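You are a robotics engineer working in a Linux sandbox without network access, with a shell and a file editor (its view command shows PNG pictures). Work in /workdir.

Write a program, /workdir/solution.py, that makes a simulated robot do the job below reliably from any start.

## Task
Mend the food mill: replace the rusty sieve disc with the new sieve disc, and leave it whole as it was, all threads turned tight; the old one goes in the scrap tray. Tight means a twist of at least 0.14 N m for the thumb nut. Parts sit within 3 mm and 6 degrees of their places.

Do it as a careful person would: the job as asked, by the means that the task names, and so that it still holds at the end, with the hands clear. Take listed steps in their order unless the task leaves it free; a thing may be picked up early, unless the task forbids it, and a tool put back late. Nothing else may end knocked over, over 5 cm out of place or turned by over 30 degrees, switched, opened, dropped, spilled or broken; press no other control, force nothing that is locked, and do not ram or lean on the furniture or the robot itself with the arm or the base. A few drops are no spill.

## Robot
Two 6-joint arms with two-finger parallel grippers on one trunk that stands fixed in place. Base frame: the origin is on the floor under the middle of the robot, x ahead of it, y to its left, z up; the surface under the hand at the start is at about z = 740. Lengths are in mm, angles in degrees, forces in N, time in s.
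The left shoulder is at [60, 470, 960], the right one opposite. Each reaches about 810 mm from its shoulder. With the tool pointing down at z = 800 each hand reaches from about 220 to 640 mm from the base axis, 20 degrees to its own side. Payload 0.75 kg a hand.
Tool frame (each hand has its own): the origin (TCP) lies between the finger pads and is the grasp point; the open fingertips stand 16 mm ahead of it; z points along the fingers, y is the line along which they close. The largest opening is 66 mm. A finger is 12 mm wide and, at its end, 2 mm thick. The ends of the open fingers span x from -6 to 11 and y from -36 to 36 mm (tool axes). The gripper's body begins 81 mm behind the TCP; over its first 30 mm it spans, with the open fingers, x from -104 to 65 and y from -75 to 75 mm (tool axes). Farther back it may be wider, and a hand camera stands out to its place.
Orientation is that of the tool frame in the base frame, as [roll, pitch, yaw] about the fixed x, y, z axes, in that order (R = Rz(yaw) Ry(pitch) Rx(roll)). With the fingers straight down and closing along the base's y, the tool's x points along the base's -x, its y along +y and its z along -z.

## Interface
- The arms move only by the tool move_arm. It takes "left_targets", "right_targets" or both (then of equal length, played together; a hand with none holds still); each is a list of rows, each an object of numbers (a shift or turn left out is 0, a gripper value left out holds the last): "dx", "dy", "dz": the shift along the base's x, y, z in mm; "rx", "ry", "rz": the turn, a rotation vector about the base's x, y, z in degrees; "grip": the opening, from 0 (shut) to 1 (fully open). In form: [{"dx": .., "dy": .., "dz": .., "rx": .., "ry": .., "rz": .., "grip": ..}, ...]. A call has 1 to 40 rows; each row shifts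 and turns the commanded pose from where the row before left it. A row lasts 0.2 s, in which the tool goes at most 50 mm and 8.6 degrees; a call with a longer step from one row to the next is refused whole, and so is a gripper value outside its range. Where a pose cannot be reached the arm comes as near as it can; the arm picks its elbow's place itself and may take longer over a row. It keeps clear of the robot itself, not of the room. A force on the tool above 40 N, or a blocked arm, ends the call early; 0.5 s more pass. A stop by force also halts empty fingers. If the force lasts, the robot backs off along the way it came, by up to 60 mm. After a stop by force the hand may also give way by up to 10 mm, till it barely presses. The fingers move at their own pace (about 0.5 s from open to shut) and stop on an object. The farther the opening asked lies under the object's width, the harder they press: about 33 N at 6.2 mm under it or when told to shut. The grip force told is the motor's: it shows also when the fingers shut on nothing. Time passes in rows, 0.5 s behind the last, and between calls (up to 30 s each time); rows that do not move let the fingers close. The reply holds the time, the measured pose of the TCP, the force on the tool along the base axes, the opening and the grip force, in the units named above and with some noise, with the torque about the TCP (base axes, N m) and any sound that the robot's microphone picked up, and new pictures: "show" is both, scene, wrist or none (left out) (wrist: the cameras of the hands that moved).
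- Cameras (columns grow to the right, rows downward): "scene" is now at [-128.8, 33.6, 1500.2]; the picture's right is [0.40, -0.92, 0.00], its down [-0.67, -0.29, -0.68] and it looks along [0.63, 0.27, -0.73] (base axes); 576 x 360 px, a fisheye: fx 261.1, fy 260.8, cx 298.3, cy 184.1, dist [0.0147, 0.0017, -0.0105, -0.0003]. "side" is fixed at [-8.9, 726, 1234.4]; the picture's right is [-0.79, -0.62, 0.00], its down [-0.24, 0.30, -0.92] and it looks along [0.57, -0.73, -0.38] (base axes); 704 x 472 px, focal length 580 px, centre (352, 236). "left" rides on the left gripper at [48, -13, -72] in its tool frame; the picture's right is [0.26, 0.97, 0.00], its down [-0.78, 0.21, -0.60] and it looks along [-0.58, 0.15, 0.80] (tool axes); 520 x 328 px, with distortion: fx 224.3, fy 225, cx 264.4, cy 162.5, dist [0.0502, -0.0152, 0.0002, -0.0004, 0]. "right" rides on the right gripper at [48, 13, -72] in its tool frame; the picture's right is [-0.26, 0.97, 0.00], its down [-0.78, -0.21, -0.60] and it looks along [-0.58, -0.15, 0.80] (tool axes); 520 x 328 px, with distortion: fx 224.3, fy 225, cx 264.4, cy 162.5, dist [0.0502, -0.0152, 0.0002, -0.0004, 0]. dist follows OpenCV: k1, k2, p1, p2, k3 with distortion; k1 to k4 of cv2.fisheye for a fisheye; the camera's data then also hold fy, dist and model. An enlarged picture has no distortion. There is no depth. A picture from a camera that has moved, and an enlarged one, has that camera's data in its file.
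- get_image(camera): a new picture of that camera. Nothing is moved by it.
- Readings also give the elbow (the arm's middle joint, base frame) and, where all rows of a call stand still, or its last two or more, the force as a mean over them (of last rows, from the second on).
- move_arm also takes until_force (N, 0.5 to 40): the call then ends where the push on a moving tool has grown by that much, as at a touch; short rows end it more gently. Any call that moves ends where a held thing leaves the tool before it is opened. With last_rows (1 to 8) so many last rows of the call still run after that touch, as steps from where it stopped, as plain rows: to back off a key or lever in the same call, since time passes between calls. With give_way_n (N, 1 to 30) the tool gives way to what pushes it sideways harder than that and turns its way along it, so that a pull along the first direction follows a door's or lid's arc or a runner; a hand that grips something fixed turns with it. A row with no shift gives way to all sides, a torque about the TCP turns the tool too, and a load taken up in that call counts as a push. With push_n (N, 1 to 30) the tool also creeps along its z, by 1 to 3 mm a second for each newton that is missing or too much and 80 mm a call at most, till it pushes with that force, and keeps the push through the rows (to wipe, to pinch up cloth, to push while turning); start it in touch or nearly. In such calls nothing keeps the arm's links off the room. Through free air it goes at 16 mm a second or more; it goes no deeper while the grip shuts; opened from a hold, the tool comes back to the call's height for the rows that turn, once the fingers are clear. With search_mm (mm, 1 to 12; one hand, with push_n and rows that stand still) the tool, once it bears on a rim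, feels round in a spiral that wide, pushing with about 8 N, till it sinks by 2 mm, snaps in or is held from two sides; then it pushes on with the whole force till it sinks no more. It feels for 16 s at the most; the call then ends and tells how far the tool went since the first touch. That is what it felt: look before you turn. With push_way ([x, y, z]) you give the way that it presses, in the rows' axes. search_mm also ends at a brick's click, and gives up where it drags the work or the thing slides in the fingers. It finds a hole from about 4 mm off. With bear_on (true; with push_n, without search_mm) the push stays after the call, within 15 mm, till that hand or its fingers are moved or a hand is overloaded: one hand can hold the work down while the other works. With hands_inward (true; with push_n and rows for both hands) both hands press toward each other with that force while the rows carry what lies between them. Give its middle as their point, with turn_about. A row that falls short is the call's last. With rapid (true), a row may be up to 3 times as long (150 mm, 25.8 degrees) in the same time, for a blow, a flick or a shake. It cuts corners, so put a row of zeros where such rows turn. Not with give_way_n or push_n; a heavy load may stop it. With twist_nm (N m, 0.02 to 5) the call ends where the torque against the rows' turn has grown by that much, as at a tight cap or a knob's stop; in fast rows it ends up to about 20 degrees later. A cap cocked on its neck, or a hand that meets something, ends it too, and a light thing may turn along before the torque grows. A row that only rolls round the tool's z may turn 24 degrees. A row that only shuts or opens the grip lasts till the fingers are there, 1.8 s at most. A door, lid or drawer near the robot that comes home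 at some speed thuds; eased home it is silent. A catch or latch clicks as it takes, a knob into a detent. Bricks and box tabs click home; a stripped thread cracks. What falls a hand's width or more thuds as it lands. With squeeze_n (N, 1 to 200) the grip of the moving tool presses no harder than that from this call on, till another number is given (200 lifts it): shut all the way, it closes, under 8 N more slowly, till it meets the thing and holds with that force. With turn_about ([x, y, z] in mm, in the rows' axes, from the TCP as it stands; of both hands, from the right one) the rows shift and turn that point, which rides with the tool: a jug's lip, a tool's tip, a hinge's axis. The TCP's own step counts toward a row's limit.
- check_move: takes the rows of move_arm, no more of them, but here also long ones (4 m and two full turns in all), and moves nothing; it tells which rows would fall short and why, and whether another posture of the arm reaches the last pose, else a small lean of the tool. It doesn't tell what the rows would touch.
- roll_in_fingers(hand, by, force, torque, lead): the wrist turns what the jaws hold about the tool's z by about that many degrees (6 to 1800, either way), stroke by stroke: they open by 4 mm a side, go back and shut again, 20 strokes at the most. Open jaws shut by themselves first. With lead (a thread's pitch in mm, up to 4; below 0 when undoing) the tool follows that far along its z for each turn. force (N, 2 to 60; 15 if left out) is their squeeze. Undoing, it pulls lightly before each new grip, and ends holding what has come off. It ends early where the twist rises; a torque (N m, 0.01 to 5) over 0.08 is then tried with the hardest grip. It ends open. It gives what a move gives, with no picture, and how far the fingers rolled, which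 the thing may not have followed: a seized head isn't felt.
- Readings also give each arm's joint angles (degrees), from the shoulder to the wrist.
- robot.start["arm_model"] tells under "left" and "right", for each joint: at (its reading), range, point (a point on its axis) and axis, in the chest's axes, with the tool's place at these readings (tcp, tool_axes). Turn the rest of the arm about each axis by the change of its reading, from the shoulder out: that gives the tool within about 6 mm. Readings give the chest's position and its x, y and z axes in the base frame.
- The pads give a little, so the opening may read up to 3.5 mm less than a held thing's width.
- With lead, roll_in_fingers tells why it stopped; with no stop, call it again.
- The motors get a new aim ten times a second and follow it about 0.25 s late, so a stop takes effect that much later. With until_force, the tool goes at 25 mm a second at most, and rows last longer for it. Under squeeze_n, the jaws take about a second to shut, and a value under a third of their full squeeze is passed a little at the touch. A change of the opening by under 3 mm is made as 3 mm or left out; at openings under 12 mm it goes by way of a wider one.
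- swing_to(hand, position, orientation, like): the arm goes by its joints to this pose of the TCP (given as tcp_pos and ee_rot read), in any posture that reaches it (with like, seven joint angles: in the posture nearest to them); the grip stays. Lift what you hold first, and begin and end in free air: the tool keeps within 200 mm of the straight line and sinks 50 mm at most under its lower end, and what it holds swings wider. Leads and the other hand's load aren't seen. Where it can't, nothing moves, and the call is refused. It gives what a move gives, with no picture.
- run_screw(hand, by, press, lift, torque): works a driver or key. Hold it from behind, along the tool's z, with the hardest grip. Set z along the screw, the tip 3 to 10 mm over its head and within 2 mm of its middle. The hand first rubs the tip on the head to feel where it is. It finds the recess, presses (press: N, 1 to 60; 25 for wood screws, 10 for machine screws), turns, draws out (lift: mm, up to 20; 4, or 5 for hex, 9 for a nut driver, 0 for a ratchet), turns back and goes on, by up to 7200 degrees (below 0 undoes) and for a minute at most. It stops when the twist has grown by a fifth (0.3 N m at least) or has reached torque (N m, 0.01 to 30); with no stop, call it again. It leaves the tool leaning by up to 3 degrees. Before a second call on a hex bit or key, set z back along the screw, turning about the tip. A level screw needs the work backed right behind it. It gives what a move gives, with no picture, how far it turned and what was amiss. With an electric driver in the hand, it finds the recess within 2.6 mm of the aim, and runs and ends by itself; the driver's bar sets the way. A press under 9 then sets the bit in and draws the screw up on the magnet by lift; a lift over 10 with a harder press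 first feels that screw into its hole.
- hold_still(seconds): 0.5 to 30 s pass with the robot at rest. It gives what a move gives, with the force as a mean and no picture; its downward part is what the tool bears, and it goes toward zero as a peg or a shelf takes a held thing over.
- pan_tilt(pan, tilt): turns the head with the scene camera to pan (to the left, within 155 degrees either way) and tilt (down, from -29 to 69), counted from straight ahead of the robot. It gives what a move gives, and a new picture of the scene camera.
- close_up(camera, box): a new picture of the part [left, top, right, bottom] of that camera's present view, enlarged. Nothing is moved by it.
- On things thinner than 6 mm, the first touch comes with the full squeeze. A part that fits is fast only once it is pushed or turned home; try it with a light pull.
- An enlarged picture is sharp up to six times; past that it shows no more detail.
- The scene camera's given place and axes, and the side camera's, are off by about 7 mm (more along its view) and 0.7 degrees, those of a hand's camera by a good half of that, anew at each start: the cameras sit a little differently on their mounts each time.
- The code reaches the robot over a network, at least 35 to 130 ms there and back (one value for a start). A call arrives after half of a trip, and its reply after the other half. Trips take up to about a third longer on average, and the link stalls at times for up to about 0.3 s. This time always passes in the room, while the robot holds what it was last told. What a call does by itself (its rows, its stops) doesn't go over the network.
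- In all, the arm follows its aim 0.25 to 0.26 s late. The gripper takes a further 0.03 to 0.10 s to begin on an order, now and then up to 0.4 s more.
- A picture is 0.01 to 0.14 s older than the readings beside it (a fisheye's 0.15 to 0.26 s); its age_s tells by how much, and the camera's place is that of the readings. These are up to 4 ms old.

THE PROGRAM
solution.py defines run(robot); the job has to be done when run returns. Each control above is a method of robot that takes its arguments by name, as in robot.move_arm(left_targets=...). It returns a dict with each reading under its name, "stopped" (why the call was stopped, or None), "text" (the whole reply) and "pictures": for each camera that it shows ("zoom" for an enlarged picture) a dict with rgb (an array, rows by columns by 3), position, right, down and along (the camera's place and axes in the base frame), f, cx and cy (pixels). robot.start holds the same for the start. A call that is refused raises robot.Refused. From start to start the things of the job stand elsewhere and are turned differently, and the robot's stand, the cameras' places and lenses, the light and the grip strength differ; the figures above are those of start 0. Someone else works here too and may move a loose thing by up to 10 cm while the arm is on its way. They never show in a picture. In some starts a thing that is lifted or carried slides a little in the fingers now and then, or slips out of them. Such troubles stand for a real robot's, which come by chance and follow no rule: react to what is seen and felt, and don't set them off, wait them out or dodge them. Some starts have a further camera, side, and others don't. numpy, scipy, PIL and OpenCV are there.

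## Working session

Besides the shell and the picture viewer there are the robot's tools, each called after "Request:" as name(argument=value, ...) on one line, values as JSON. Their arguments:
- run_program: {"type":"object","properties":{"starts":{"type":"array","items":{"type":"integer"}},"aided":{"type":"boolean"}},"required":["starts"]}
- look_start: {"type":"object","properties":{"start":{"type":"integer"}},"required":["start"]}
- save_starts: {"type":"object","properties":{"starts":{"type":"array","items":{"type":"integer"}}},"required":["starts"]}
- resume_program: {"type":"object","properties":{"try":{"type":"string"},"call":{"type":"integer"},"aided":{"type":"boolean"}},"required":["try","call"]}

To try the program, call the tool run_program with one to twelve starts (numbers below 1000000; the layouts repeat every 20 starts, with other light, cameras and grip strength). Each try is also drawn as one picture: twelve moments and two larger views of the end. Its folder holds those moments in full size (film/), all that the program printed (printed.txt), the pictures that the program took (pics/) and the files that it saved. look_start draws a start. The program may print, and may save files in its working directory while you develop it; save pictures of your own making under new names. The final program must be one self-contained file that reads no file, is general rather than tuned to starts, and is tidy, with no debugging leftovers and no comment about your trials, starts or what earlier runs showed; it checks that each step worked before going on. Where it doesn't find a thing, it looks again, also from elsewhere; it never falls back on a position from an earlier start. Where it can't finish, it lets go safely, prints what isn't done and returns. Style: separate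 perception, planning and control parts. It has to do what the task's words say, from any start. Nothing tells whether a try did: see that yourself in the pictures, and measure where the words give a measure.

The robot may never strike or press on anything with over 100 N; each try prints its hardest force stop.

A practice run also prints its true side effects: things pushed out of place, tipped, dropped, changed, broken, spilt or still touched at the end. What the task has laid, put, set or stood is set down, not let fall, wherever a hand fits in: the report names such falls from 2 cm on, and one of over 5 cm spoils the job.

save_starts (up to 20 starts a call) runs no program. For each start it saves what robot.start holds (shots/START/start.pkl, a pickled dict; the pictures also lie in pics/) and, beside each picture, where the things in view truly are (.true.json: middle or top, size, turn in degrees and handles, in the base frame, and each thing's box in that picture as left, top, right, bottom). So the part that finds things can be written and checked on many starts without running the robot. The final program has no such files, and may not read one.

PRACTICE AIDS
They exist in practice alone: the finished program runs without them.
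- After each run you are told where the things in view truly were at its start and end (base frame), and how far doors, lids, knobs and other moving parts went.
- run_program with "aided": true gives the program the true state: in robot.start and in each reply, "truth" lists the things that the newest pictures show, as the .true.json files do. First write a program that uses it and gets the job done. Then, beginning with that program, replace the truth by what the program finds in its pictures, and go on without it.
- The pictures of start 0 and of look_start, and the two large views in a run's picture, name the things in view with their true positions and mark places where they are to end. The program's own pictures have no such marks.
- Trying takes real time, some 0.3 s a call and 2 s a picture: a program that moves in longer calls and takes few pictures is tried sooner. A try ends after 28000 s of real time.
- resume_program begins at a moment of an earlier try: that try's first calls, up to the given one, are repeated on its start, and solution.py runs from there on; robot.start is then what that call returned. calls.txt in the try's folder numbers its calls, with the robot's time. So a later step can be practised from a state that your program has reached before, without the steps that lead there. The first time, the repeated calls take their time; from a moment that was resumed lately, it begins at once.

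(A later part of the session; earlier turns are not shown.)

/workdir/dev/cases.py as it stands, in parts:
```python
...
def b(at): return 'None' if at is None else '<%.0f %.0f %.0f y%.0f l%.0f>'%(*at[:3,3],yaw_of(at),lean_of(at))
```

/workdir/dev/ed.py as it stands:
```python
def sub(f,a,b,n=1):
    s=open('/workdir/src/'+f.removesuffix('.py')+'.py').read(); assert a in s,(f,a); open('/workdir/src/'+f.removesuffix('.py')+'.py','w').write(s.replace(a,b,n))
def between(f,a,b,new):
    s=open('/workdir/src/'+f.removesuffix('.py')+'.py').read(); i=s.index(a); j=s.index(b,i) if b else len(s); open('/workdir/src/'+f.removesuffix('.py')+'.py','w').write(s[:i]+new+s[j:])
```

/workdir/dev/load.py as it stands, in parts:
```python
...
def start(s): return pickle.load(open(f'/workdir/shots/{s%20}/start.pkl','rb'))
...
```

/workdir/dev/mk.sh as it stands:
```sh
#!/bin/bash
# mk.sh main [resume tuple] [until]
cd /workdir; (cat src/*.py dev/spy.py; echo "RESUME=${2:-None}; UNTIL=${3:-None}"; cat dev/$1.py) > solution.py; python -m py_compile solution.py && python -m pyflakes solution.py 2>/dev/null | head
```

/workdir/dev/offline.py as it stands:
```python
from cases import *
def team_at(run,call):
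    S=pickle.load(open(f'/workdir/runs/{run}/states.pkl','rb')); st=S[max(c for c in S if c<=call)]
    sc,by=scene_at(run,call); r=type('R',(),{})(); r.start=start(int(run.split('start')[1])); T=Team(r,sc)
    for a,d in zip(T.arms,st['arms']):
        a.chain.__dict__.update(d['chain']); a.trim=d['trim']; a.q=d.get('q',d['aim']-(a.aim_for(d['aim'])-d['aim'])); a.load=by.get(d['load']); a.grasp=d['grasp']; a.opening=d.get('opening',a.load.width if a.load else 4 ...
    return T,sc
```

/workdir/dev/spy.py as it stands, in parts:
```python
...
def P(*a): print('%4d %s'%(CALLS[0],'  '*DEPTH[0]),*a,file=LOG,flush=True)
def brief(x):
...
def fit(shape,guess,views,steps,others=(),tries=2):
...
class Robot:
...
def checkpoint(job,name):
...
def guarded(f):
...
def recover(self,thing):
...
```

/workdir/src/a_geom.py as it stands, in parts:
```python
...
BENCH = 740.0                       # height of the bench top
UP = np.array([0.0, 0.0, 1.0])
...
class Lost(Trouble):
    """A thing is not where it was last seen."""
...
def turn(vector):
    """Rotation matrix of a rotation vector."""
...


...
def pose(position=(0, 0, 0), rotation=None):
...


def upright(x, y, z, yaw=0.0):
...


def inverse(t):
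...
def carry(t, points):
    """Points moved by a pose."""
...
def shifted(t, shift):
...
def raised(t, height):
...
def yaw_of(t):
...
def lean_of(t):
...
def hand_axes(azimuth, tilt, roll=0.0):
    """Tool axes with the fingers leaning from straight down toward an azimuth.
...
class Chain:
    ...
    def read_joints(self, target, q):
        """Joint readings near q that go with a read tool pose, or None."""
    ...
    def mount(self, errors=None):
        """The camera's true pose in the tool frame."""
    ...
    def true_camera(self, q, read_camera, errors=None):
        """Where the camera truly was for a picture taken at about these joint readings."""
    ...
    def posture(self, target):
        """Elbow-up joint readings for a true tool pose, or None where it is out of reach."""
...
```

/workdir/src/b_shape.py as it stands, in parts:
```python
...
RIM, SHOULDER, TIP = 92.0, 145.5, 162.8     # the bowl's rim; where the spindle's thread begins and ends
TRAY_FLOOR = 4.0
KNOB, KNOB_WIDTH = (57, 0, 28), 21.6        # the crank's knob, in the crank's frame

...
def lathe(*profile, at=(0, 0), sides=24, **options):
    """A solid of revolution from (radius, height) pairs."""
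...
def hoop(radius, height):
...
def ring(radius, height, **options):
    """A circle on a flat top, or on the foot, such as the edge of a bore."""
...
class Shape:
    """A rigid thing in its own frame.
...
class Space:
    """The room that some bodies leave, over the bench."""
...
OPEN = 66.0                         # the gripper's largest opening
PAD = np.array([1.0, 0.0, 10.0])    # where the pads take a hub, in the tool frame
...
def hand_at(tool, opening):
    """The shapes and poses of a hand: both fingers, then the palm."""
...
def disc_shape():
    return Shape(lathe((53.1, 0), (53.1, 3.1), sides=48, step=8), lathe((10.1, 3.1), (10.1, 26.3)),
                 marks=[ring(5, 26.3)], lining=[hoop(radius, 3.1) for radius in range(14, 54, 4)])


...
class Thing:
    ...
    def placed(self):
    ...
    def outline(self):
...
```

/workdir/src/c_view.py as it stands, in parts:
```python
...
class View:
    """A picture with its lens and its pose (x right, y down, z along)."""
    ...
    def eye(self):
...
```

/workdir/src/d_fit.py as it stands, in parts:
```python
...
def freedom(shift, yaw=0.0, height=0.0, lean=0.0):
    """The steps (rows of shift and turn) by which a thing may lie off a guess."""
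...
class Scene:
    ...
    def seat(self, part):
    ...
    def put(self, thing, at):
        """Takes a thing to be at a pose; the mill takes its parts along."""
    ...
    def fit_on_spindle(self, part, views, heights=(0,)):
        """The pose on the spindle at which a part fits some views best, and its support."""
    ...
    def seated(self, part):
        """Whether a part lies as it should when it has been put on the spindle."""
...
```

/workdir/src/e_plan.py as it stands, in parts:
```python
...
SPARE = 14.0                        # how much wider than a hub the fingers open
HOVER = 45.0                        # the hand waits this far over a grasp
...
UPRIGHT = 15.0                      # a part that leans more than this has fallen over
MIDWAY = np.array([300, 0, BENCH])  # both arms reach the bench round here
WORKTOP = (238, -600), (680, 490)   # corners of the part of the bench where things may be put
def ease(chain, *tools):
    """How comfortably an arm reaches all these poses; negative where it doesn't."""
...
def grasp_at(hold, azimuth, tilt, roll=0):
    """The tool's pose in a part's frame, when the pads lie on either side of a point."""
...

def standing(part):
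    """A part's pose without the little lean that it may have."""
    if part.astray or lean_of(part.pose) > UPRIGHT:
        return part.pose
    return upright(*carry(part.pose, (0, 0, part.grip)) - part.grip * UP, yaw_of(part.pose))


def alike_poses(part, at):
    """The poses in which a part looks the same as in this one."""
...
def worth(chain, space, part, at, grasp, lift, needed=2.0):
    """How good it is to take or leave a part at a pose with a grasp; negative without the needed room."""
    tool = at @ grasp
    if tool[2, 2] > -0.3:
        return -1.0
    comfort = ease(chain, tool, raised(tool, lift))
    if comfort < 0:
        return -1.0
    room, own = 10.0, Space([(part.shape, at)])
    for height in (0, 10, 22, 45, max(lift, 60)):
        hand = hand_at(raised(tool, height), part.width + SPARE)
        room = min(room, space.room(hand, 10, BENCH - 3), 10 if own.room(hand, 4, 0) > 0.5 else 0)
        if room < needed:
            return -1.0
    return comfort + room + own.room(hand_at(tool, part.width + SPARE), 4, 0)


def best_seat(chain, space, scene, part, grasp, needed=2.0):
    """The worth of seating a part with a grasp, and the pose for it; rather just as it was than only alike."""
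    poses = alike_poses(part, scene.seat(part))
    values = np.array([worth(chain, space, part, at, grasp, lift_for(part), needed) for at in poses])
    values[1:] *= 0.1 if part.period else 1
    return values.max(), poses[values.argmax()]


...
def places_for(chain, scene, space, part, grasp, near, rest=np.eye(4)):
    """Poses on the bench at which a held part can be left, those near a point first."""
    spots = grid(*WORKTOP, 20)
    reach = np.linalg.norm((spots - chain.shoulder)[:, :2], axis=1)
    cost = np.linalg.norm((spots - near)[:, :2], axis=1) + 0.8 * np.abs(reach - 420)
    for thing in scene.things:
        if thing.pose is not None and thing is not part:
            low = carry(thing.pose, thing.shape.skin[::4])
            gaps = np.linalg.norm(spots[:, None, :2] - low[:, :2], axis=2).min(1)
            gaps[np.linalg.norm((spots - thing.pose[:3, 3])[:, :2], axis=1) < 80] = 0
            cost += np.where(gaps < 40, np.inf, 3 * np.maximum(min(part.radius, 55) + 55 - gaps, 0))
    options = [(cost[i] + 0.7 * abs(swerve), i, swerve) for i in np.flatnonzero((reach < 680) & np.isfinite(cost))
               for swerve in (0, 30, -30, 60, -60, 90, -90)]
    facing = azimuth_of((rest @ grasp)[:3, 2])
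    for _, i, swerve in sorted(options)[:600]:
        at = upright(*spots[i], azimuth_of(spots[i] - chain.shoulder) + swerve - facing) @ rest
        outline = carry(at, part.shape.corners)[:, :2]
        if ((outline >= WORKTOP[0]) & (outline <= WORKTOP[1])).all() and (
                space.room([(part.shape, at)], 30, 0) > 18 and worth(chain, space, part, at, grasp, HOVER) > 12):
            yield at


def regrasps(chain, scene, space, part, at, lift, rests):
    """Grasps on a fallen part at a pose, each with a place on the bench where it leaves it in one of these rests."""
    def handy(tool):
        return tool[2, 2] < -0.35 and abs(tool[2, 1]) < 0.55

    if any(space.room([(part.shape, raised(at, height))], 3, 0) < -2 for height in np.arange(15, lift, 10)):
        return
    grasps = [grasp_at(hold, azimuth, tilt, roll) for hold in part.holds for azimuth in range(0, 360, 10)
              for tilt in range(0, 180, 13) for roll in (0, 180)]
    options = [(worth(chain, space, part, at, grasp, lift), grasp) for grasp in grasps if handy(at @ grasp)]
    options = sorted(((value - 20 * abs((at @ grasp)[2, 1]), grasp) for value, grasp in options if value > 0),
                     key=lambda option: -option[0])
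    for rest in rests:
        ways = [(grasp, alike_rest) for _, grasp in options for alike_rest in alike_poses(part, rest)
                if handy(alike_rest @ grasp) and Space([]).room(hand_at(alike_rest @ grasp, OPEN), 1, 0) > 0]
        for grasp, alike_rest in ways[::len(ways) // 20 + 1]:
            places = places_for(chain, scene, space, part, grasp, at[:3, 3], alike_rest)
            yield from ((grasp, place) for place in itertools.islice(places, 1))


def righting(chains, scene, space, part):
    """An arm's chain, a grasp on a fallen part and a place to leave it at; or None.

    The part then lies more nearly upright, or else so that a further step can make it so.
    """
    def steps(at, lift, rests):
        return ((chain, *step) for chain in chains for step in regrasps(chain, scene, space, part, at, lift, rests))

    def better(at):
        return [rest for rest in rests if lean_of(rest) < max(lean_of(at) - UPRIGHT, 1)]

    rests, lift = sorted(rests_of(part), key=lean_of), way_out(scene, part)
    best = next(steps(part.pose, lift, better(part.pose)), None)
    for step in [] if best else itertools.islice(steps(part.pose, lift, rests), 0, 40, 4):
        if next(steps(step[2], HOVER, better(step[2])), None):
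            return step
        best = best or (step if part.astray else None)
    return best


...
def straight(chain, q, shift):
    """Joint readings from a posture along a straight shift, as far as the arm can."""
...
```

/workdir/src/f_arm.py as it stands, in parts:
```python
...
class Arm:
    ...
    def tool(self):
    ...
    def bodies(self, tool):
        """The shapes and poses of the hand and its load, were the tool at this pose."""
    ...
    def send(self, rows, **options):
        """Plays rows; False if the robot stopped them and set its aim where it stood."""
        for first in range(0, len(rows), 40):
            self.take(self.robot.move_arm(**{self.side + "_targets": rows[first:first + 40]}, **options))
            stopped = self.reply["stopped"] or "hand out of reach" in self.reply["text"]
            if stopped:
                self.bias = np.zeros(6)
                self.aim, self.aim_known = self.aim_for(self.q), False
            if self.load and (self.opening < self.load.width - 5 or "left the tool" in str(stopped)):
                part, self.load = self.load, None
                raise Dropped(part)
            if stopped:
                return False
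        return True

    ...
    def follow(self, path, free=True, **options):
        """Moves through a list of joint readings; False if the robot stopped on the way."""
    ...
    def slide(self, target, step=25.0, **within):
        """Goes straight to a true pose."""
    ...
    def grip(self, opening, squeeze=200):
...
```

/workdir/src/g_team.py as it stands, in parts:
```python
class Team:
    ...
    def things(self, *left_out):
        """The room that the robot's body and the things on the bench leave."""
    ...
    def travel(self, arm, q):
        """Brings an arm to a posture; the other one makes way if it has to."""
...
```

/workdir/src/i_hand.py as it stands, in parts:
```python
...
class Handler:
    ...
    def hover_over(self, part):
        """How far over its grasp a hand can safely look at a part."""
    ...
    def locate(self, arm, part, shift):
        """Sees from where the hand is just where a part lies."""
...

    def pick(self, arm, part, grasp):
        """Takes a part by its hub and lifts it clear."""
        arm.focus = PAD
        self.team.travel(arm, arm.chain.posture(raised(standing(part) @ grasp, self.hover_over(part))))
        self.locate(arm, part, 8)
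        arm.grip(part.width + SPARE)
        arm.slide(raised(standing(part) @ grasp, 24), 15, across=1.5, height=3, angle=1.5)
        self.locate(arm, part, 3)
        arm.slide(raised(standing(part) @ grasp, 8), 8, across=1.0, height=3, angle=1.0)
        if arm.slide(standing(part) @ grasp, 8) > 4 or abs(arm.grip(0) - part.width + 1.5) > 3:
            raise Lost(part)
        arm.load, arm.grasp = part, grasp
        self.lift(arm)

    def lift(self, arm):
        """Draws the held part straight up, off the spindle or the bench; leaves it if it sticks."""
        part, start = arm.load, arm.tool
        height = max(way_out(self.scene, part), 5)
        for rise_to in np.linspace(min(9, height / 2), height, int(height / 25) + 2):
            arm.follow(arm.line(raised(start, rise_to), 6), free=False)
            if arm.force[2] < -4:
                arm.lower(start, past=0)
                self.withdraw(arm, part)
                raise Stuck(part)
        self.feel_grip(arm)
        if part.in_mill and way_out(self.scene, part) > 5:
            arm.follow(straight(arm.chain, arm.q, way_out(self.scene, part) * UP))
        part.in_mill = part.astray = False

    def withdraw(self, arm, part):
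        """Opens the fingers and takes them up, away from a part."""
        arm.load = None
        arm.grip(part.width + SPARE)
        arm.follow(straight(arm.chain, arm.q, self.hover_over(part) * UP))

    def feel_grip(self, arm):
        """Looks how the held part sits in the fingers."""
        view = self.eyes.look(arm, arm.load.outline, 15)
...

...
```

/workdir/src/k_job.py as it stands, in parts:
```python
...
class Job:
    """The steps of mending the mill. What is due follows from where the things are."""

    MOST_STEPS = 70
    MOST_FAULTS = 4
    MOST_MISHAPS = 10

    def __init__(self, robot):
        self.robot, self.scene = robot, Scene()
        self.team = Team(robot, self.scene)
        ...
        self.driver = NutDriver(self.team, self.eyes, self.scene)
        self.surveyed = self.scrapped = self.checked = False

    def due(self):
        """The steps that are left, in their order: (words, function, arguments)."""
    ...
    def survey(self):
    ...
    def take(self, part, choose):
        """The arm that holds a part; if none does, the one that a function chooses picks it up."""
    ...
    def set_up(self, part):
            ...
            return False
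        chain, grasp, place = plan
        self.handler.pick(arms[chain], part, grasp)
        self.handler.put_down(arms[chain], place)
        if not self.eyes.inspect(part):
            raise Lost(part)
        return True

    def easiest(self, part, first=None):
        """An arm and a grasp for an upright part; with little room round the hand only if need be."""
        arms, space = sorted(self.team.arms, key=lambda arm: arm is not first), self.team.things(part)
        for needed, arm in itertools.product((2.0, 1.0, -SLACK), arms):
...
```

```bash
cd /workdir/dev; sed -n 1,40p ../src/c_view.py; cat > t_104.py <<'EOF'
from offline import *
import json,glob
from PIL import Image
T,sc=team_at('051_start104',999)
for f in sorted(glob.glob('/workdir/runs/050_start104/pics/*_zoom.png')):
    n=int(f.split('/')[-1][:3])
    if n<440: continue
    p=json.load(open(f[:-3]+'json')); p['rgb']=np.array(Image.open(f).convert('RGB'))
    v=View(p); best=None
    for arm in T.arms:
        ch=arm.chain; rt=shifted(v.read_pose,-ch.camera_bias)@inverse(ch.read_mount)
        q=ch.posture(rt)
        if q is None: continue
        q=ch.read_joints(rt,q)
        if q is None: continue
        v.pose=ch.true_camera(q,v.read_pose); v.hands=hand_at(v.pose@inverse(ch.mount()),30)[:2]
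        at,s=fit(*sc.bowl.placed,[v],freedom(8,5),sc.placed(sc.bowl))
        if best is None or s>best[1]: best=(at,s,v.pose.copy(),v.hands,arm.side)
    if best is None or best[1]<0.3: print(n,'-'); continue
    sc.put(sc.bowl,best[0]); v.pose,v.hands=best[2],best[3]
    out=[]
    for part in (sc.paddle,sc.crank):
        at,s=fit(part.shape,sc.seat(part),[v],freedom(1,14,2,2),sc.placed(part),3)
        out.append('%s %.1f s%.2f'%(part.name,yaw_of(inverse(sc.seat(part))@at),s))
    print(n,best[4],'bowl s%.2f'%best[1],b(best[0]),out)
EOF
python t_104.py
```

```text
# =============================================================================
# Perception: pictures and the calibration of the arms on the bench's grain
# =============================================================================

class View:
    """A picture with its lens and its pose (x right, y down, z along)."""

    def __init__(self, picture):
        self.rgb = np.asarray(picture["rgb"])
        self.height, self.width = self.rgb.shape[:2]
        self.focal = np.array([picture["f"], picture.get("fy", picture["f"])], float)
        self.centre = np.array([picture["cx"], picture["cy"]], float) - 0.5
        self.model = picture.get("model")
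        self.dist = np.asarray(picture.get("dist", np.zeros(5)), float)
        self.pose = self.read_pose = picture_pose(picture)
        self.side = self.q = self.tensor = None
        self.hands = []             # the bodies of the robot that may hide something

    @property
    def eye(self):
        return self.pose[:3, 3]

    def project(self, points):
        """Pixels of points; those far off the line of sight land outside the picture."""
        local = carry(inverse(self.pose), points)
        depth = local[..., 2]
        ahead = depth > 0.4 * np.linalg.norm(local, axis=-1)
        flat = local[..., :2] / np.where(ahead, depth, 1.0)[..., None]
        r2 = (flat ** 2).sum(-1)
        k = self.dist
        if self.model == "fisheye":
            r = np.sqrt(r2) + 1e-9
            a = np.arctan(r)
            gain = a * (1 + k[0] * a ** 2 + k[1] * a ** 4 + k[2] * a ** 6 + k[3] * a ** 8) / r
            flat = flat * gain[..., None]
        elif k.any():
            x, y = flat[..., 0], flat[..., 1]
            gain = 1 + k[0] * r2 + k[1] * r2 ** 2 + k[4] * r2 ** 3
441 -
445 -
453 -
455 right bowl s0.41 <364 -31 740 y-64 l0> ['paddle -0.0 s0.00', 'crank -6.7 s0.06']
457 right bowl s0.42 <365 -31 740 y-64 l0> ['paddle -0.0 s0.00', 'crank 0.9 s0.07']
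458 left bowl s0.55 <364 -32 740 y-64 l0> ['paddle -6.8 s0.17', 'crank 5.5 s0.04']
471 right bowl s0.31 <364 -31 740 y-63 l0> ['paddle 2.4 s0.21', 'crank -13.3 s0.12']
472 left bowl s0.56 <364 -32 740 y-64 l0> ['paddle -2.2 s0.16', 'crank -10.3 s0.09']
483 right bowl s0.51 <364 -31 740 y-63 l0> ['paddle 1.1 s0.24', 'crank -11.5 s0.11']
484 left bowl s0.54 <364 -32 740 y-64 l0> ['paddle -3.1 s0.16', 'crank -9.5 s0.27']
507 right bowl s0.72 <364 -31 740 y-63 l0> ['paddle -2.3 s0.60', 'crank -9.3 s0.08']
509 -
512 -
526 -
528 right bowl s0.48 <364 -31 740 y-63 l0> ['paddle -3.6 s0.70', 'crank -0.0 s0.18']
533 right bowl s0.51 <365 -31 740 y-63 l0> ['paddle -3.7 s0.53', 'crank 6.2 s0.16']
534 left bowl s0.58 <364 -32 740 y-64 l0> ['paddle -4.0 s0.52', 'crank -13.7 s0.18']
549 -
550 left bowl s0.52 <364 -32 740 y-64 l0> ['paddle -4.2 s0.50', 'crank 2.7 s0.27']
554 -
555 left bowl s0.52 <364 -32 740 y-64 l0> ['paddle -4.1 s0.51', 'crank -3.8 s0.34']
560 -
561 left bowl s0.50 <364 -32 740 y-64 l0> ['paddle -5.7 s0.55', 'crank -1.6 s0.27']
566 right bowl s0.30 <365 -31 740 y-64 l0> ['paddle -6.1 s0.44', 'crank 8.7 s0.17']
567 left bowl s0.50 <364 -32 740 y-64 l0> ['paddle -6.1 s0.55', 'crank -1.7 s0.32']
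575 right bowl s0.70 <365 -31 740 y-63 l0> ['paddle -5.1 s0.27', 'crank 10.3 s0.12']
577 -
583 -
592 -
594 right bowl s0.40 <365 -31 740 y-67 l0> ['paddle -1.2 s0.53', 'crank 2.1 s0.16']
598 right bowl s0.43 <365 -31 740 y-64 l0> ['paddle -4.7 s0.45', 'crank 0.7 s0.16']
599 left bowl s0.61 <365 -31 740 y-63 l0> ['paddle -6.0 s0.47', 'crank 13.2 s0.14']
610 right bowl s0.47 <365 -31 740 y-68 l0> ['paddle -0.2 s0.52', 'crank 0.7 s0.16']
611 left bowl s0.62 <365 -31 740 y-63 l0> ['paddle -6.0 s0.48', 'crank 15.5 s0.12']
623 right bowl s0.81 <365 -31 740 y-64 l0> ['paddle 2.3 s0.29', 'crank 1.0 s0.28']
624 left bowl s0.60 <365 -31 740 y-63 l0> ['paddle -5.9 s0.48', 'crank 10.2 s0.16']
638 right bowl s0.73 <365 -31 740 y-63 l0> ['paddle -5.0 s0.48', 'crank 0.6 s0.72']
640 -
644 -
645 -
646 -
648 -
650 -
652 -
656 -
673 right bowl s0.74 <365 -31 740 y-64 l0> ['paddle -0.0 s0.00', 'crank 0.0 s0.00']
675 right bowl s0.76 <365 -31 740 y-63 l0> ['paddle -0.0 s0.00', 'crank 0.0 s0.00']
678 right bowl s0.74 <365 -31 740 y-63 l0> ['paddle -0.0 s0.00', 'crank 0.7 s0.66']
679 left bowl s0.52 <365 -31 740 y-63 l0> ['paddle -6.6 s0.42', 'crank -0.6 s0.53']
691 right bowl s0.73 <365 -31 740 y-63 l0> ['paddle -0.0 s0.00', 'crank -0.7 s0.68']
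692 left bowl s0.55 <365 -31 740 y-63 l0> ['paddle -6.7 s0.42', 'crank -0.8 s0.55']
702 right bowl s0.67 <365 -31 740 y-63 l0> ['paddle -0.0 s0.00', 'crank 0.8 s0.77']
704 right bowl s0.65 <365 -31 740 y-64 l0> ['paddle -4.9 s0.46', 'crank 1.7 s0.60']
708 right bowl s0.61 <365 -31 740 y-64 l0> ['paddle -4.9 s0.47', 'crank 1.6 s0.72']
723 right bowl s0.65 <365 -31 740 y-64 l0> ['paddle -5.0 s0.49', 'crank -3.9 s0.77']
733 right bowl s0.61 <365 -31 740 y-64 l0> ['paddle -4.9 s0.51', 'crank 7.6 s0.79']
746 right bowl s0.65 <365 -31 740 y-64 l0> ['paddle -5.1 s0.47', 'crank -6.0 s0.76']
757 right bowl s0.65 <365 -31 740 y-64 l0> ['paddle -5.0 s0.47', 'crank 1.9 s0.78']
771 right bowl s0.66 <365 -31 740 y-64 l0> ['paddle -5.1 s0.45', 'crank -1.2 s0.78']
783 right bowl s0.65 <366 -31 740 y-64 l0> ['paddle -4.8 s0.45', 'crank -3.8 s0.66']
807 right bowl s0.64 <366 -30 740 y-64 l0> ['paddle -5.8 s0.41', 'crank -0.3 s0.75']
838 right bowl s0.81 <366 -31 740 y-64 l0> ['paddle -7.2 s0.44', 'crank 6.0 s0.77']
842 right bowl s0.69 <366 -30 740 y-64 l0> ['paddle -7.0 s0.42', 'crank 4.5 s0.77']
844 right bowl s0.75 <366 -30 740 y-64 l0> ['paddle -5.7 s0.49', 'crank 6.6 s0.57']
856 right bowl s0.69 <366 -30 740 y-64 l0> ['paddle -7.2 s0.44', 'crank -0.5 s0.76']
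858 right bowl s0.75 <366 -30 740 y-64 l0> ['paddle -6.0 s0.53', 'crank 0.5 s0.58']
860 right bowl s0.67 <366 -30 740 y-64 l0> ['paddle -6.4 s0.45', 'crank 1.3 s0.61']
864 right bowl s0.65 <366 -30 740 y-64 l0> ['paddle -6.5 s0.46', 'crank -0.2 s0.61']
872 right bowl s0.74 <366 -31 740 y-64 l0> ['paddle -7.0 s0.47', 'crank 0.3 s0.63']
875 right bowl s0.69 <366 -30 740 y-63 l0> ['paddle -7.1 s0.44', 'crank -0.6 s0.77']
877 right bowl s0.74 <366 -31 740 y-63 l0> ['paddle -6.0 s0.54', 'crank 0.2 s0.58']
```

```bash
cd /workdir; cp -r src src_bak_051; cd dev; cat > e1.py <<'EOF'
from ed import *
sub('b_shape','''TRAY_FLOOR = 4.0
''','''TRAY_FLOOR, PLATE = 4.0, 3.1                # how thick the tray's floor and a sieve disc are
''')
sub('b_shape','''    return Shape(lathe((53.1, 0), (53.1, 3.1), sides=48, step=8), lathe((10.1, 3.1), (10.1, 26.3)),
                 marks=[ring(5, 26.3)], lining=[hoop(radius, 3.1) for radius in range(14, 54, 4)])''',
'''    return Shape(lathe((53.1, 0), (53.1, PLATE), sides=48, step=8), lathe((10.1, PLATE), (10.1, 26.3)),
                 marks=[ring(5, 26.3)], lining=[hoop(radius, PLATE) for radius in range(14, 54, 4)])''')
sub('e_plan','''MIDWAY =''','''TIPPED, LEANED = 24.0, 32.0         # how a disc slopes when it is taken by its rim from the bench, and when it is left
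MIDWAY =''')
sub('e_plan','''def standing(part):''','''def pinched(grasp):
    """Whether a grasp takes a disc by the two faces of its rim."""
    return abs(grasp[2, 1]) > 0.7


def width_for(part, grasp):
    return PLATE if pinched(grasp) else part.width


def opening_for(part, grasp):
    """How wide the fingers open round a part."""
    return OPEN if pinched(grasp) and not part.astray else width_for(part, grasp) + SPARE


def drawn_back(tool, grasp, far):
    """A tool's pose on its way off a part: straight up from a hub, along the fingers from a rim."""
    return tool @ pose((0, 0, -far)) if pinched(grasp) else raised(tool, far)


def lowered_to(part, at, height):
    """A pose moved up or down till the part's lowest corner is at a height."""
    return raised(at, height - carry(at, part.shape.corners)[:, 2].min())


def standing(part):''')
between('e_plan','''    tool = at @ grasp
    if tool[2, 2] > -0.3:''','def best_seat','''    tool, opening = at @ grasp, opening_for(part, grasp)
    if tool[2, 2] > -0.3:
        return -1.0
    way = [drawn_back(tool, grasp, far) for far in (0, 10, 22, 45, max(lift, 60))]
    comfort = ease(chain, tool, raised(tool, lift), *(way[-1:] if pinched(grasp) else []))
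    if comfort < 0:
        return -1.0
    room, own = 10.0, Space([(part.shape, at)])
    for hand in (hand_at(step, opening) for step in way):
        room = min(room, space.room(hand, 10, BENCH - 3), 10 if own.room(hand, 4, 0) > 0.5 else 0)
        if room < needed:
            return -1.0
    return comfort + room + own.room(hand_at(tool, opening), 4, 0)


''')
sub('e_plan','''    """Poses on the bench at which a held part can be left, those near a point first."""
    spots =''','''    """Poses on the bench at which a held part can be left, those near a point first.

    A disc that is held by its rim is left sloping, hub up, so that it settles flat.
    """
    if pinched(grasp):
        rest = lowered_to(part, pose(rotation=turn((0, -LEANED, 0))), 0)
    spots =''')
sub('e_plan','''def regrasps(chain, scene, space, part, at, lift, rests):''','''def free_to_rise(space, part, at, lift):
    return all(space.room([(part.shape, raised(at, height))], 3, 0) >= -2 for height in np.arange(15, lift, 10))


def regrasps(chain, scene, space, part, at, lift, rests):''')
sub('e_plan','''    if any(space.room([(part.shape, raised(at, height))], 3, 0) < -2 for height in np.arange(15, lift, 10)):
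        return''','''    if not free_to_rise(space, part, at, lift):
        return''')
sub('e_plan','''def righting(chains, scene, space, part):
    """An arm's chain, a grasp on a fallen part and a place to leave it at; or None.
''','''def pinches(chains, scene, space, disc, lift):
    """Steps that set a disc up by its rim, best first. If it stands on its hub, the shutting fingers tip it."""
    poses, own = alike_poses(disc, disc.pose), Space([disc.placed])
    if lean_of(disc.pose) > 140 and not disc.astray:
        foot, floor = disc.height * UP, disc.outline[:, 2].min()
        poses += [lowered_to(disc, upright(*carry(disc.pose, foot), yaw) @ pose(rotation=turn((0, 180 + TIPPED, 0)))
                             @ pose(-foot), floor) for yaw in range(0, 360, 10)]
    grasps = [grasp_at((disc.radius - 8, 0, PLATE / 2), 180, 90, roll) for roll in (90, -90)]
    options = [(worth(chain, space, disc, at, grasp, lift), chain, at, grasp) for at in poses for grasp in grasps
               if own.room(hand_at(at @ grasp, opening_for(disc, grasp)), 4, 0) > 3
               and space.room(hand_at(at @ grasp, PLATE), 3, 0) > 1 for chain in chains]
    for value, chain, at, grasp in sorted(options, key=lambda option: -option[0]):
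        if value > 0 and free_to_rise(space, disc, at, lift):
            places = places_for(chain, scene, space, disc, grasp, at[:3, 3])
            yield from ((chain, at, grasp, place) for place in itertools.islice(places, 1))


def righting(chains, scene, space, part):
    """A step for a fallen part, or None: an arm's chain, the part's pose in the fingers, the grasp, and a new place.
''')
sub('e_plan','''        return ((chain, *step) for chain''','''        return ((chain, at, *step) for chain''')
sub('e_plan','''    for step in [] if best else itertools.islice(steps(part.pose, lift, rests), 0, 40, 4):
        if next(steps(step[2], HOVER, better(step[2])), None):''','''    if not best and part in (scene.old, scene.new):
        best = next(pinches(chains, scene, space, part, lift), None)
    for step in [] if best else itertools.islice(steps(part.pose, lift, rests), 0, 40, 4):
        if next(steps(step[-1], HOVER, better(step[-1])), None):''')
sub('f_arm','''self.opening < self.load.width - 5 or''','''self.opening < width_for(self.load, self.grasp) - 5 or''')
between('i_hand','''    def pick(self, arm, part, grasp):''','''    def lift(''','''    def pick(self, arm, part, grasp, tip=np.eye(4)):
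        """Takes a part and lifts it clear; the fingers may tip it as they shut."""
        def before(far):
            return drawn_back(standing(part) @ tip @ grasp, grasp, far)

        arm.focus = PAD
        self.team.travel(arm, arm.chain.posture(before(self.hover_over(part))))
        self.locate(arm, part, 8)
        arm.grip(opening_for(part, grasp))
        arm.slide(before(24), 15, across=1.5, height=3, angle=1.5)
        self.locate(arm, part, 3)
        arm.slide(before(8), 8, across=1.0, height=3, angle=1.0)
        if arm.slide(before(0), 8) > 4 or abs(arm.grip(0) - width_for(part, grasp) + 1.5) > 3:
            raise Lost(part)
        arm.load, arm.grasp = part, grasp
        self.lift(arm)

''')
between('i_hand','''    def withdraw(self, arm, part):''','''    def feel_grip(''','''    def withdraw(self, arm, part):
        """Opens the fingers and takes them away from a part."""
        arm.load = None
        arm.grip(opening_for(part, arm.grasp))
        away = drawn_back(arm.tool, arm.grasp, self.hover_over(part)) - arm.tool
        arm.follow(straight(arm.chain, arm.q, away[:3, 3]))

''')
sub('k_job','''        chain, grasp, place = plan
        self.handler.pick(arms[chain], part, grasp)
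''','''        chain, at, grasp, place = plan
        self.handler.pick(arms[chain], part, grasp, inverse(part.pose) @ at)
''')
sub('k_job','''                raise Lost(part)
        self.checked =''','''                raise Lost(part)
        at, support = scene.fit_on_spindle(scene.paddle, views)
        if support > 0.3 and self.rebuilds < self.MOST_REBUILDS:
            scene.paddle.pose = at
            self.rebuilds += not scene.seated(scene.paddle)
        self.checked =''')
sub('k_job','''    MOST_MISHAPS = 10
''','''    MOST_MISHAPS = 10
    MOST_REBUILDS = 2       # on account of a paddle that has crept round
''')
sub('k_job','''        self.surveyed = self.scrapped = self.checked = False
''','''        self.surveyed = self.scrapped = self.checked = False
        self.rebuilds = 0
''')
EOF
python e1.py; cat load.py | head -20; cat > t_pinch.py <<'EOF'
from offline import *
import time
for run in ('049_start80','049_start83','049_start82'):
    T,sc=team_at(run,9999)
    part=sc.nut if run.endswith('82') else sc.old
    t0=time.time()
    plan=righting([a.chain for a in T.arms],sc,T.things(part),part)
    print(run,b(part.pose),round(time.time()-t0,1),'s')
    if plan:
        ch,at,g,pl=plan
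        print('  arm',[a.side for a in T.arms if a.chain is ch],b(at),'tool z',(at@g)[:3,2].round(2),'q',ch.posture(at@g).round(),'place',b(pl),'q',ch.posture(pl@g).round())
EOF
python t_pinch.py
```

```text
import pickle,glob,time
for f in sorted(glob.glob('/workdir/src/*.py')): exec(open(f).read())
from PIL import Image
np.set_printoptions(precision=2,suppress=True,linewidth=200)
def mkview(d):
    if 'png' in d: d=dict(d,rgb=cv2.imdecode(d['png'],1))
    v=View.__new__(View); v.__dict__.update(d); v.hands=hand_at(d['hand'],d['opening'])[:2] if d.get('hand') is not None else [((FINGERS[-1],FINGERS[1],PALM)[i%3 if i<2 else (i-2)%3],t) for i,t in enumerate(d.get('hand_poses',[]))]; v.tensor=None; return v
def start(s): return pickle.load(open(f'/workdir/shots/{s%20}/start.pkl','rb'))
def sheet(ims,cols,name='/tmp/m.png'):
    h=max(i.shape[0] for i in ims); w=max(i.shape[1] for i in ims)
    ims=[cv2.copyMakeBorder(i,0,h-i.shape[0],0,w-i.shape[1],0) for i in ims]
    while len(ims)%cols: ims.append(ims[0]*0)
    Image.fromarray(np.vstack([np.hstack(ims[i:i+cols]) for i in range(0,len(ims),cols)])).save(name)
def views(run): return [mkview(d) for d in pickle.load(open(f'/workdir/runs/{run}/views.pkl','rb'))]
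def onplane(v,px,z):
    r=v.pose[:3,:3]@np.r_[(np.array(px)-v.centre)/v.focal,1]; return v.eye+r*(z-v.eye[2])/r[2]
def rectify(v,frame,us,vs_,k=3,grid=10,gain=1.0):
    """frame: pose; picture of its x-y plane"""
    U,V=np.meshgrid(np.arange(us[0],us[1],1/k),np.arange(vs_[0],vs_[1],1/k))
    im=sample(v.rgb,v.project(carry(frame,np.stack([U,V,0*U],-1))))
049_start80 <435 -67 824 y132 l105> 0.8 s
  arm ['right'] <435 -67 824 y-87 l105> tool z [-0.03  0.5  -0.87] q [ 36.  31.  87.  31.  50. -43.] place <298 -80 768 y-61 l32> q [ 30.  38. 109.  71.  62. 129.]
049_start83 <299 101 766 y180 l180> 1.4 s
  arm ['left'] <294 92 767 y60 l156> tool z [-0.46 -0.79 -0.41] q [ 27.  44. 108.  73.  68. -55.] place <298 100 768 y63 l32> q [ 29.  37. 113.  71.  60. 130.]
049_start82 <389 -143 783 y-59 l45> 2.8 s
```

```bash
cd /workdir; cat > dev/m_flip.py <<'EOF'
def run(robot):
    robot=Robot(robot); job=JOB[0]=Job(robot)
    rng=np.random.default_rng(int(abs(robot.start['left_tcp_pos'][0])*10))
    def main():
        job.survey(); sc=job.scene; part=sc.new; team=job.team; res=[]
        for trial in range(TRIALS+1):
            checkpoint(job,'take'); t0=CALLS[0]
            for attempt in range(4):
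                try:
                    if part.missing: job.recover(part)
                    l0=round(lean_of(part.pose)); arm=job.take(part,job.easiest); break
                except Lost as e:
                    if e.thing is not part: job.recover(e.thing)
                    part.missing=True
                except Trouble as e:
                    checkpoint(job,'failed'); print(res,'FAILED',l0,e); return
            else: print(res,'FAILED attempts'); return
            res.append((l0,attempt,CALLS[0]-t0))
            if trial==TRIALS: break
            side=np.sign(arm.chain.shoulder[1]); space=team.things()
            for _ in range(3000):
                p=np.array([rng.uniform(330,560),side*rng.uniform(60,420),BENCH+rng.uniform(110,140)])
                tool=pose(p,hand_axes(rng.uniform(0,360),rng.uniform(80,100),180+rng.uniform(-30,30)))
                q=arm.chain.posture(tool)
                if arm.chain.room(q)>5 and space.room(arm.bodies(tool))>8 and space.room([(part.shape,upright(*p[:2],BENCH+15))],40,0)>35 and team.way(arm,q): break
            else: print('no drop pose'); return
            try: team.travel(arm,q)
            except Dropped: part.missing=True; continue
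            P('INJECT',brief(part.pose)); arm.load=None; arm.grip(part.width+12); robot.hold_still(seconds=3); part.missing=True
        print(res,'DONE')
    guarded(main)
TRIALS=4
EOF
bash dev/mk.sh m_flip
```

```text
(no output)
```

Request:
run_program(starts=[0,1,2,3,5,6], aided=true)

```text
start 0: the program ran to its end; ended at 600 s after 269 calls; force stops 0; side effects: fm sieve is still touched; picture: runs/052_start0/film.png
truly, at the start (base frame, mm): food mill bowl middle [439.0, -46.0, 821.0], turned -48.0 degrees; sieve disc middle [534.0, -342.0, 753.0], turned 177.0 degrees; mill paddle middle [475.0, -92.0, 821.0], turned -48.0 degrees; mill bridge middle [467.0, -83.0, 843.0], turned -48.0 degrees; mill crank middle [468.0, -112.0, 883.0], turned -88.0 degrees; thumb nut middle [467.0, -83.0, 894.0], turned -48.0 degrees; rusty sieve disc middle [467.0, -83.0, 786.0], turned -48.0 degrees; scrap tray top [525.0, 295.0, 744.0], turned -90.0 degrees
truly, at the end (base frame, mm): food mill bowl middle [439.0, -46.0, 821.0], turned -48.0 degrees; sieve disc middle [351.0, -502.0, 798.0], turned 103.0 degrees; mill paddle middle [475.0, -92.0, 821.0], turned -48.0 degrees; mill bridge middle [467.0, -83.0, 843.0], turned -48.0 degrees; mill crank middle [468.0, -112.0, 883.0], turned -88.0 degrees; thumb nut middle [467.0, -83.0, 894.0], turned -48.0 degrees; rusty sieve disc middle [467.0, -83.0, 786.0], turned -48.0 degrees; scrap tray top [525.0, 295.0, 744.0], turned -90.0 degrees; scrap tray middle [525.0, 295.0, 752.0], turned -90.0 degrees
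[(0, 0, 16), (178, 0, 53), (0, 1, 64), (0, 0, 27), (0, 0, 29)] DONE

start 1: the program ran to its end; ended at 815 s after 365 calls; force stops 0; side effects: none; picture: runs/052_start1/film.png
truly, at the start (base frame, mm): food mill bowl middle [381.0, 5.0, 821.0], turned -121.0 degrees; sieve disc middle [454.0, -295.0, 753.0], turned -134.0 degrees; mill paddle middle [347.0, -43.0, 821.0], turned -121.0 degrees; mill bridge middle [353.0, -33.0, 843.0], turned -121.0 degrees; mill crank middle [327.0, -42.0, 883.0], turned -161.0 degrees; thumb nut middle [353.0, -33.0, 894.0], turned -121.0 degrees; rusty sieve disc middle [353.0, -33.0, 786.0], turned -121.0 degrees; scrap tray top [475.0, 295.0, 744.0], turned -90.0 degrees; scrap tray middle [475.0, 295.0, 752.0], turned -90.0 degrees; leaflet middle [735.0, -155.0, 873.0], turned -83.0 degrees
truly, at the end (base frame, mm): food mill bowl middle [380.0, 5.0, 821.0], turned -121.0 degrees; sieve disc middle [378.0, -144.0, 793.0], turned -178.0 degrees; mill paddle middle [347.0, -43.0, 821.0], turned -121.0 degrees; mill bridge middle [353.0, -32.0, 843.0], turned -121.0 degrees; mill crank middle [327.0, -43.0, 883.0], turned -158.0 degrees; thumb nut middle [379.0, -227.0, 748.0], turned 154.0 degrees; rusty sieve disc middle [353.0, -33.0, 786.0], turned -121.0 degrees; scrap tray top [475.0, 295.0, 744.0], turned -90.0 degrees; scrap tray middle [475.0, 295.0, 752.0], turned -90.0 degrees; leaflet middle [736.0, -154.0, 873.0], turned -83.0 degrees
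Traceback (most recent call last):
  File "solution.py", line 2595, in guarded
    try: f()
         ~^^
  File "solution.py", line 2649, in main
    l0=round(lean_of(part.pose)); arm=job.take(part,job.easiest); break
             ~~~~~~~^^^^^^^^^^^
  File "solution.py", line 89, in lean_of
    return np.degrees(np.arccos(np.clip(t[2, 2], -1, 1)))
                                        ~^^^^^^
TypeError: 'NoneType' object is not subscriptable

start 2: the program ran to its end; ended at 460 s after 203 calls; force stops 0; side effects: fm sieve is still touched; picture: runs/052_start2/film.png
truly, at the start (base frame, mm): food mill bowl middle [430.0, -99.0, 821.0], turned -128.0 degrees; sieve disc middle [538.0, -382.0, 753.0], turned 34.0 degrees; mill paddle middle [391.0, -142.0, 821.0], turned -128.0 degrees; mill bridge middle [398.0, -133.0, 843.0], turned -128.0 degrees; mill crank middle [370.0, -139.0, 883.0], turned -168.0 degrees; thumb nut middle [398.0, -133.0, 894.0], turned -128.0 degrees; rusty sieve disc middle [398.0, -133.0, 786.0], turned -128.0 degrees; scrap tray top [525.0, 245.0, 744.0], turned -90.0 degrees; scrap tray middle [525.0, 245.0, 752.0], turned -90.0 degrees
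truly, at the end (base frame, mm): food mill bowl middle [430.0, -99.0, 821.0], turned -128.0 degrees; sieve disc middle [367.0, -238.0, 765.0], turned -24.0 degrees; mill paddle middle [391.0, -142.0, 821.0], turned -128.0 degrees; mill bridge middle [398.0, -133.0, 843.0], turned -128.0 degrees; mill crank middle [370.0, -139.0, 883.0], turned -168.0 degrees; thumb nut middle [398.0, -133.0, 894.0], turned -128.0 degrees; rusty sieve disc middle [398.0, -133.0, 786.0], turned -128.0 degrees; scrap tray top [525.0, 245.0, 744.0], turned -90.0 degrees; leaflet middle [747.0, -77.0, 873.0], turned -88.0 degrees; scrap tray middle [525.0, 245.0, 752.0], turned -90.0 degrees
[(0, 0, 12), (0, 0, 25), (0, 0, 25), (0, 0, 36), (0, 0, 23)] DONE

start 3: the program ran to its end; ended at 461 s after 203 calls; force stops 0; side effects: fm sieve is still touched; picture: runs/052_start3/film.png
truly, at the start (base frame, mm): food mill bowl middle [392.0, -95.0, 821.0], turned -116.0 degrees; sieve disc middle [369.0, -344.0, 753.0], turned -85.0 degrees; mill paddle middle [363.0, -145.0, 821.0], turned -116.0 degrees; mill bridge middle [368.0, -135.0, 843.0], turned -116.0 degrees; mill crank middle [342.0, -147.0, 883.0], turned -156.0 degrees; thumb nut middle [368.0, -135.0, 894.0], turned -116.0 degrees; rusty sieve disc middle [368.0, -135.0, 786.0], turned -116.0 degrees; scrap tray top [525.0, 195.0, 744.0], turned -90.0 degrees; scrap tray middle [525.0, 195.0, 752.0], turned -90.0 degrees; leaflet middle [687.0, -173.0, 873.0], turned -91.0 degrees
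truly, at the end (base frame, mm): food mill bowl middle [392.0, -95.0, 821.0], turned -116.0 degrees; sieve disc middle [400.0, -543.0, 797.0], turned 93.0 degrees; mill paddle middle [363.0, -145.0, 821.0], turned -116.0 degrees; mill bridge middle [368.0, -135.0, 843.0], turned -116.0 degrees; mill crank middle [342.0, -147.0, 883.0], turned -156.0 degrees; thumb nut middle [368.0, -135.0, 894.0], turned -116.0 degrees; rusty sieve disc middle [368.0, -135.0, 786.0], turned -116.0 degrees; scrap tray top [525.0, 195.0, 744.0], turned -90.0 degrees; scrap tray middle [525.0, 195.0, 752.0], turned -90.0 degrees
[(0, 0, 16), (0, 0, 27), (0, 0, 26), (0, 0, 26), (0, 0, 26)] DONE

start 5: the program ran to its end; ended at 470 s after 207 calls; force stops 0; side effects: fm sieve is still touched; picture: runs/052_start5/film.png
truly, at the start (base frame, mm): food mill bowl middle [439.0, -57.0, 821.0], turned -83.0 degrees; sieve disc middle [463.0, -291.0, 753.0], turned 3.0 degrees; mill paddle middle [442.0, -115.0, 821.0], turned -83.0 degrees; mill bridge middle [440.0, -103.0, 843.0], turned -83.0 degrees; mill crank middle [425.0, -127.0, 883.0], turned -123.0 degrees; thumb nut middle [440.0, -103.0, 894.0], turned -83.0 degrees; rusty sieve disc middle [440.0, -103.0, 786.0], turned -83.0 degrees; scrap tray top [575.0, 245.0, 744.0], turned -90.0 degrees; scrap tray middle [575.0, 245.0, 752.0], turned -90.0 degrees
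truly, at the end (base frame, mm): food mill bowl middle [439.0, -57.0, 821.0], turned -83.0 degrees; sieve disc middle [405.0, -456.0, 796.0], turned 43.0 degrees; mill paddle middle [442.0, -115.0, 821.0], turned -83.0 degrees; mill bridge middle [440.0, -103.0, 843.0], turned -83.0 degrees; mill crank middle [425.0, -127.0, 883.0], turned -123.0 degrees; thumb nut middle [440.0, -103.0, 894.0], turned -83.0 degrees; rusty sieve disc middle [440.0, -103.0, 786.0], turned -83.0 degrees; scrap tray top [575.0, 245.0, 744.0], turned -90.0 degrees; scrap tray middle [575.0, 245.0, 752.0], turned -90.0 degrees
[(0, 0, 16), (0, 0, 31), (0, 0, 25), (0, 0, 25), (0, 0, 28)] DONE

start 6: the program ran to its end; ended at 596 s after 249 calls; force stops 0; side effects: fm sieve is still touched; picture: runs/052_start6/film.png
truly, at the start (base frame, mm): food mill bowl middle [354.0, -102.0, 821.0], turned -61.0 degrees; sieve disc middle [320.0, -451.0, 753.0], turned -137.0 degrees; mill paddle middle [379.0, -155.0, 821.0], turned -61.0 degrees; mill bridge middle [373.0, -145.0, 843.0], turned -61.0 degrees; mill crank middle [368.0, -173.0, 883.0], turned -101.0 degrees; thumb nut middle [373.0, -145.0, 894.0], turned -61.0 degrees; rusty sieve disc middle [373.0, -145.0, 786.0], turned -61.0 degrees; scrap tray top [425.0, 195.0, 744.0], turned -90.0 degrees; scrap tray middle [425.0, 195.0, 752.0], turned -90.0 degrees
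truly, at the end (base frame, mm): food mill bowl middle [354.0, -102.0, 821.0], turned -61.0 degrees; sieve disc middle [390.0, -467.0, 796.0], turned -110.0 degrees; mill paddle middle [379.0, -155.0, 821.0], turned -61.0 degrees; mill bridge middle [373.0, -145.0, 843.0], turned -61.0 degrees; mill crank middle [368.0, -173.0, 883.0], turned -101.0 degrees; thumb nut middle [373.0, -145.0, 894.0], turned -61.0 degrees; rusty sieve disc middle [373.0, -145.0, 786.0], turned -61.0 degrees; scrap tray top [425.0, 195.0, 744.0], turned -90.0 degrees; scrap tray middle [425.0, 195.0, 752.0], turned -90.0 degrees
[(0, 0, 14), (0, 0, 27), (4, 0, 24), (0, 0, 45), (180, 0, 54)] DONE
```

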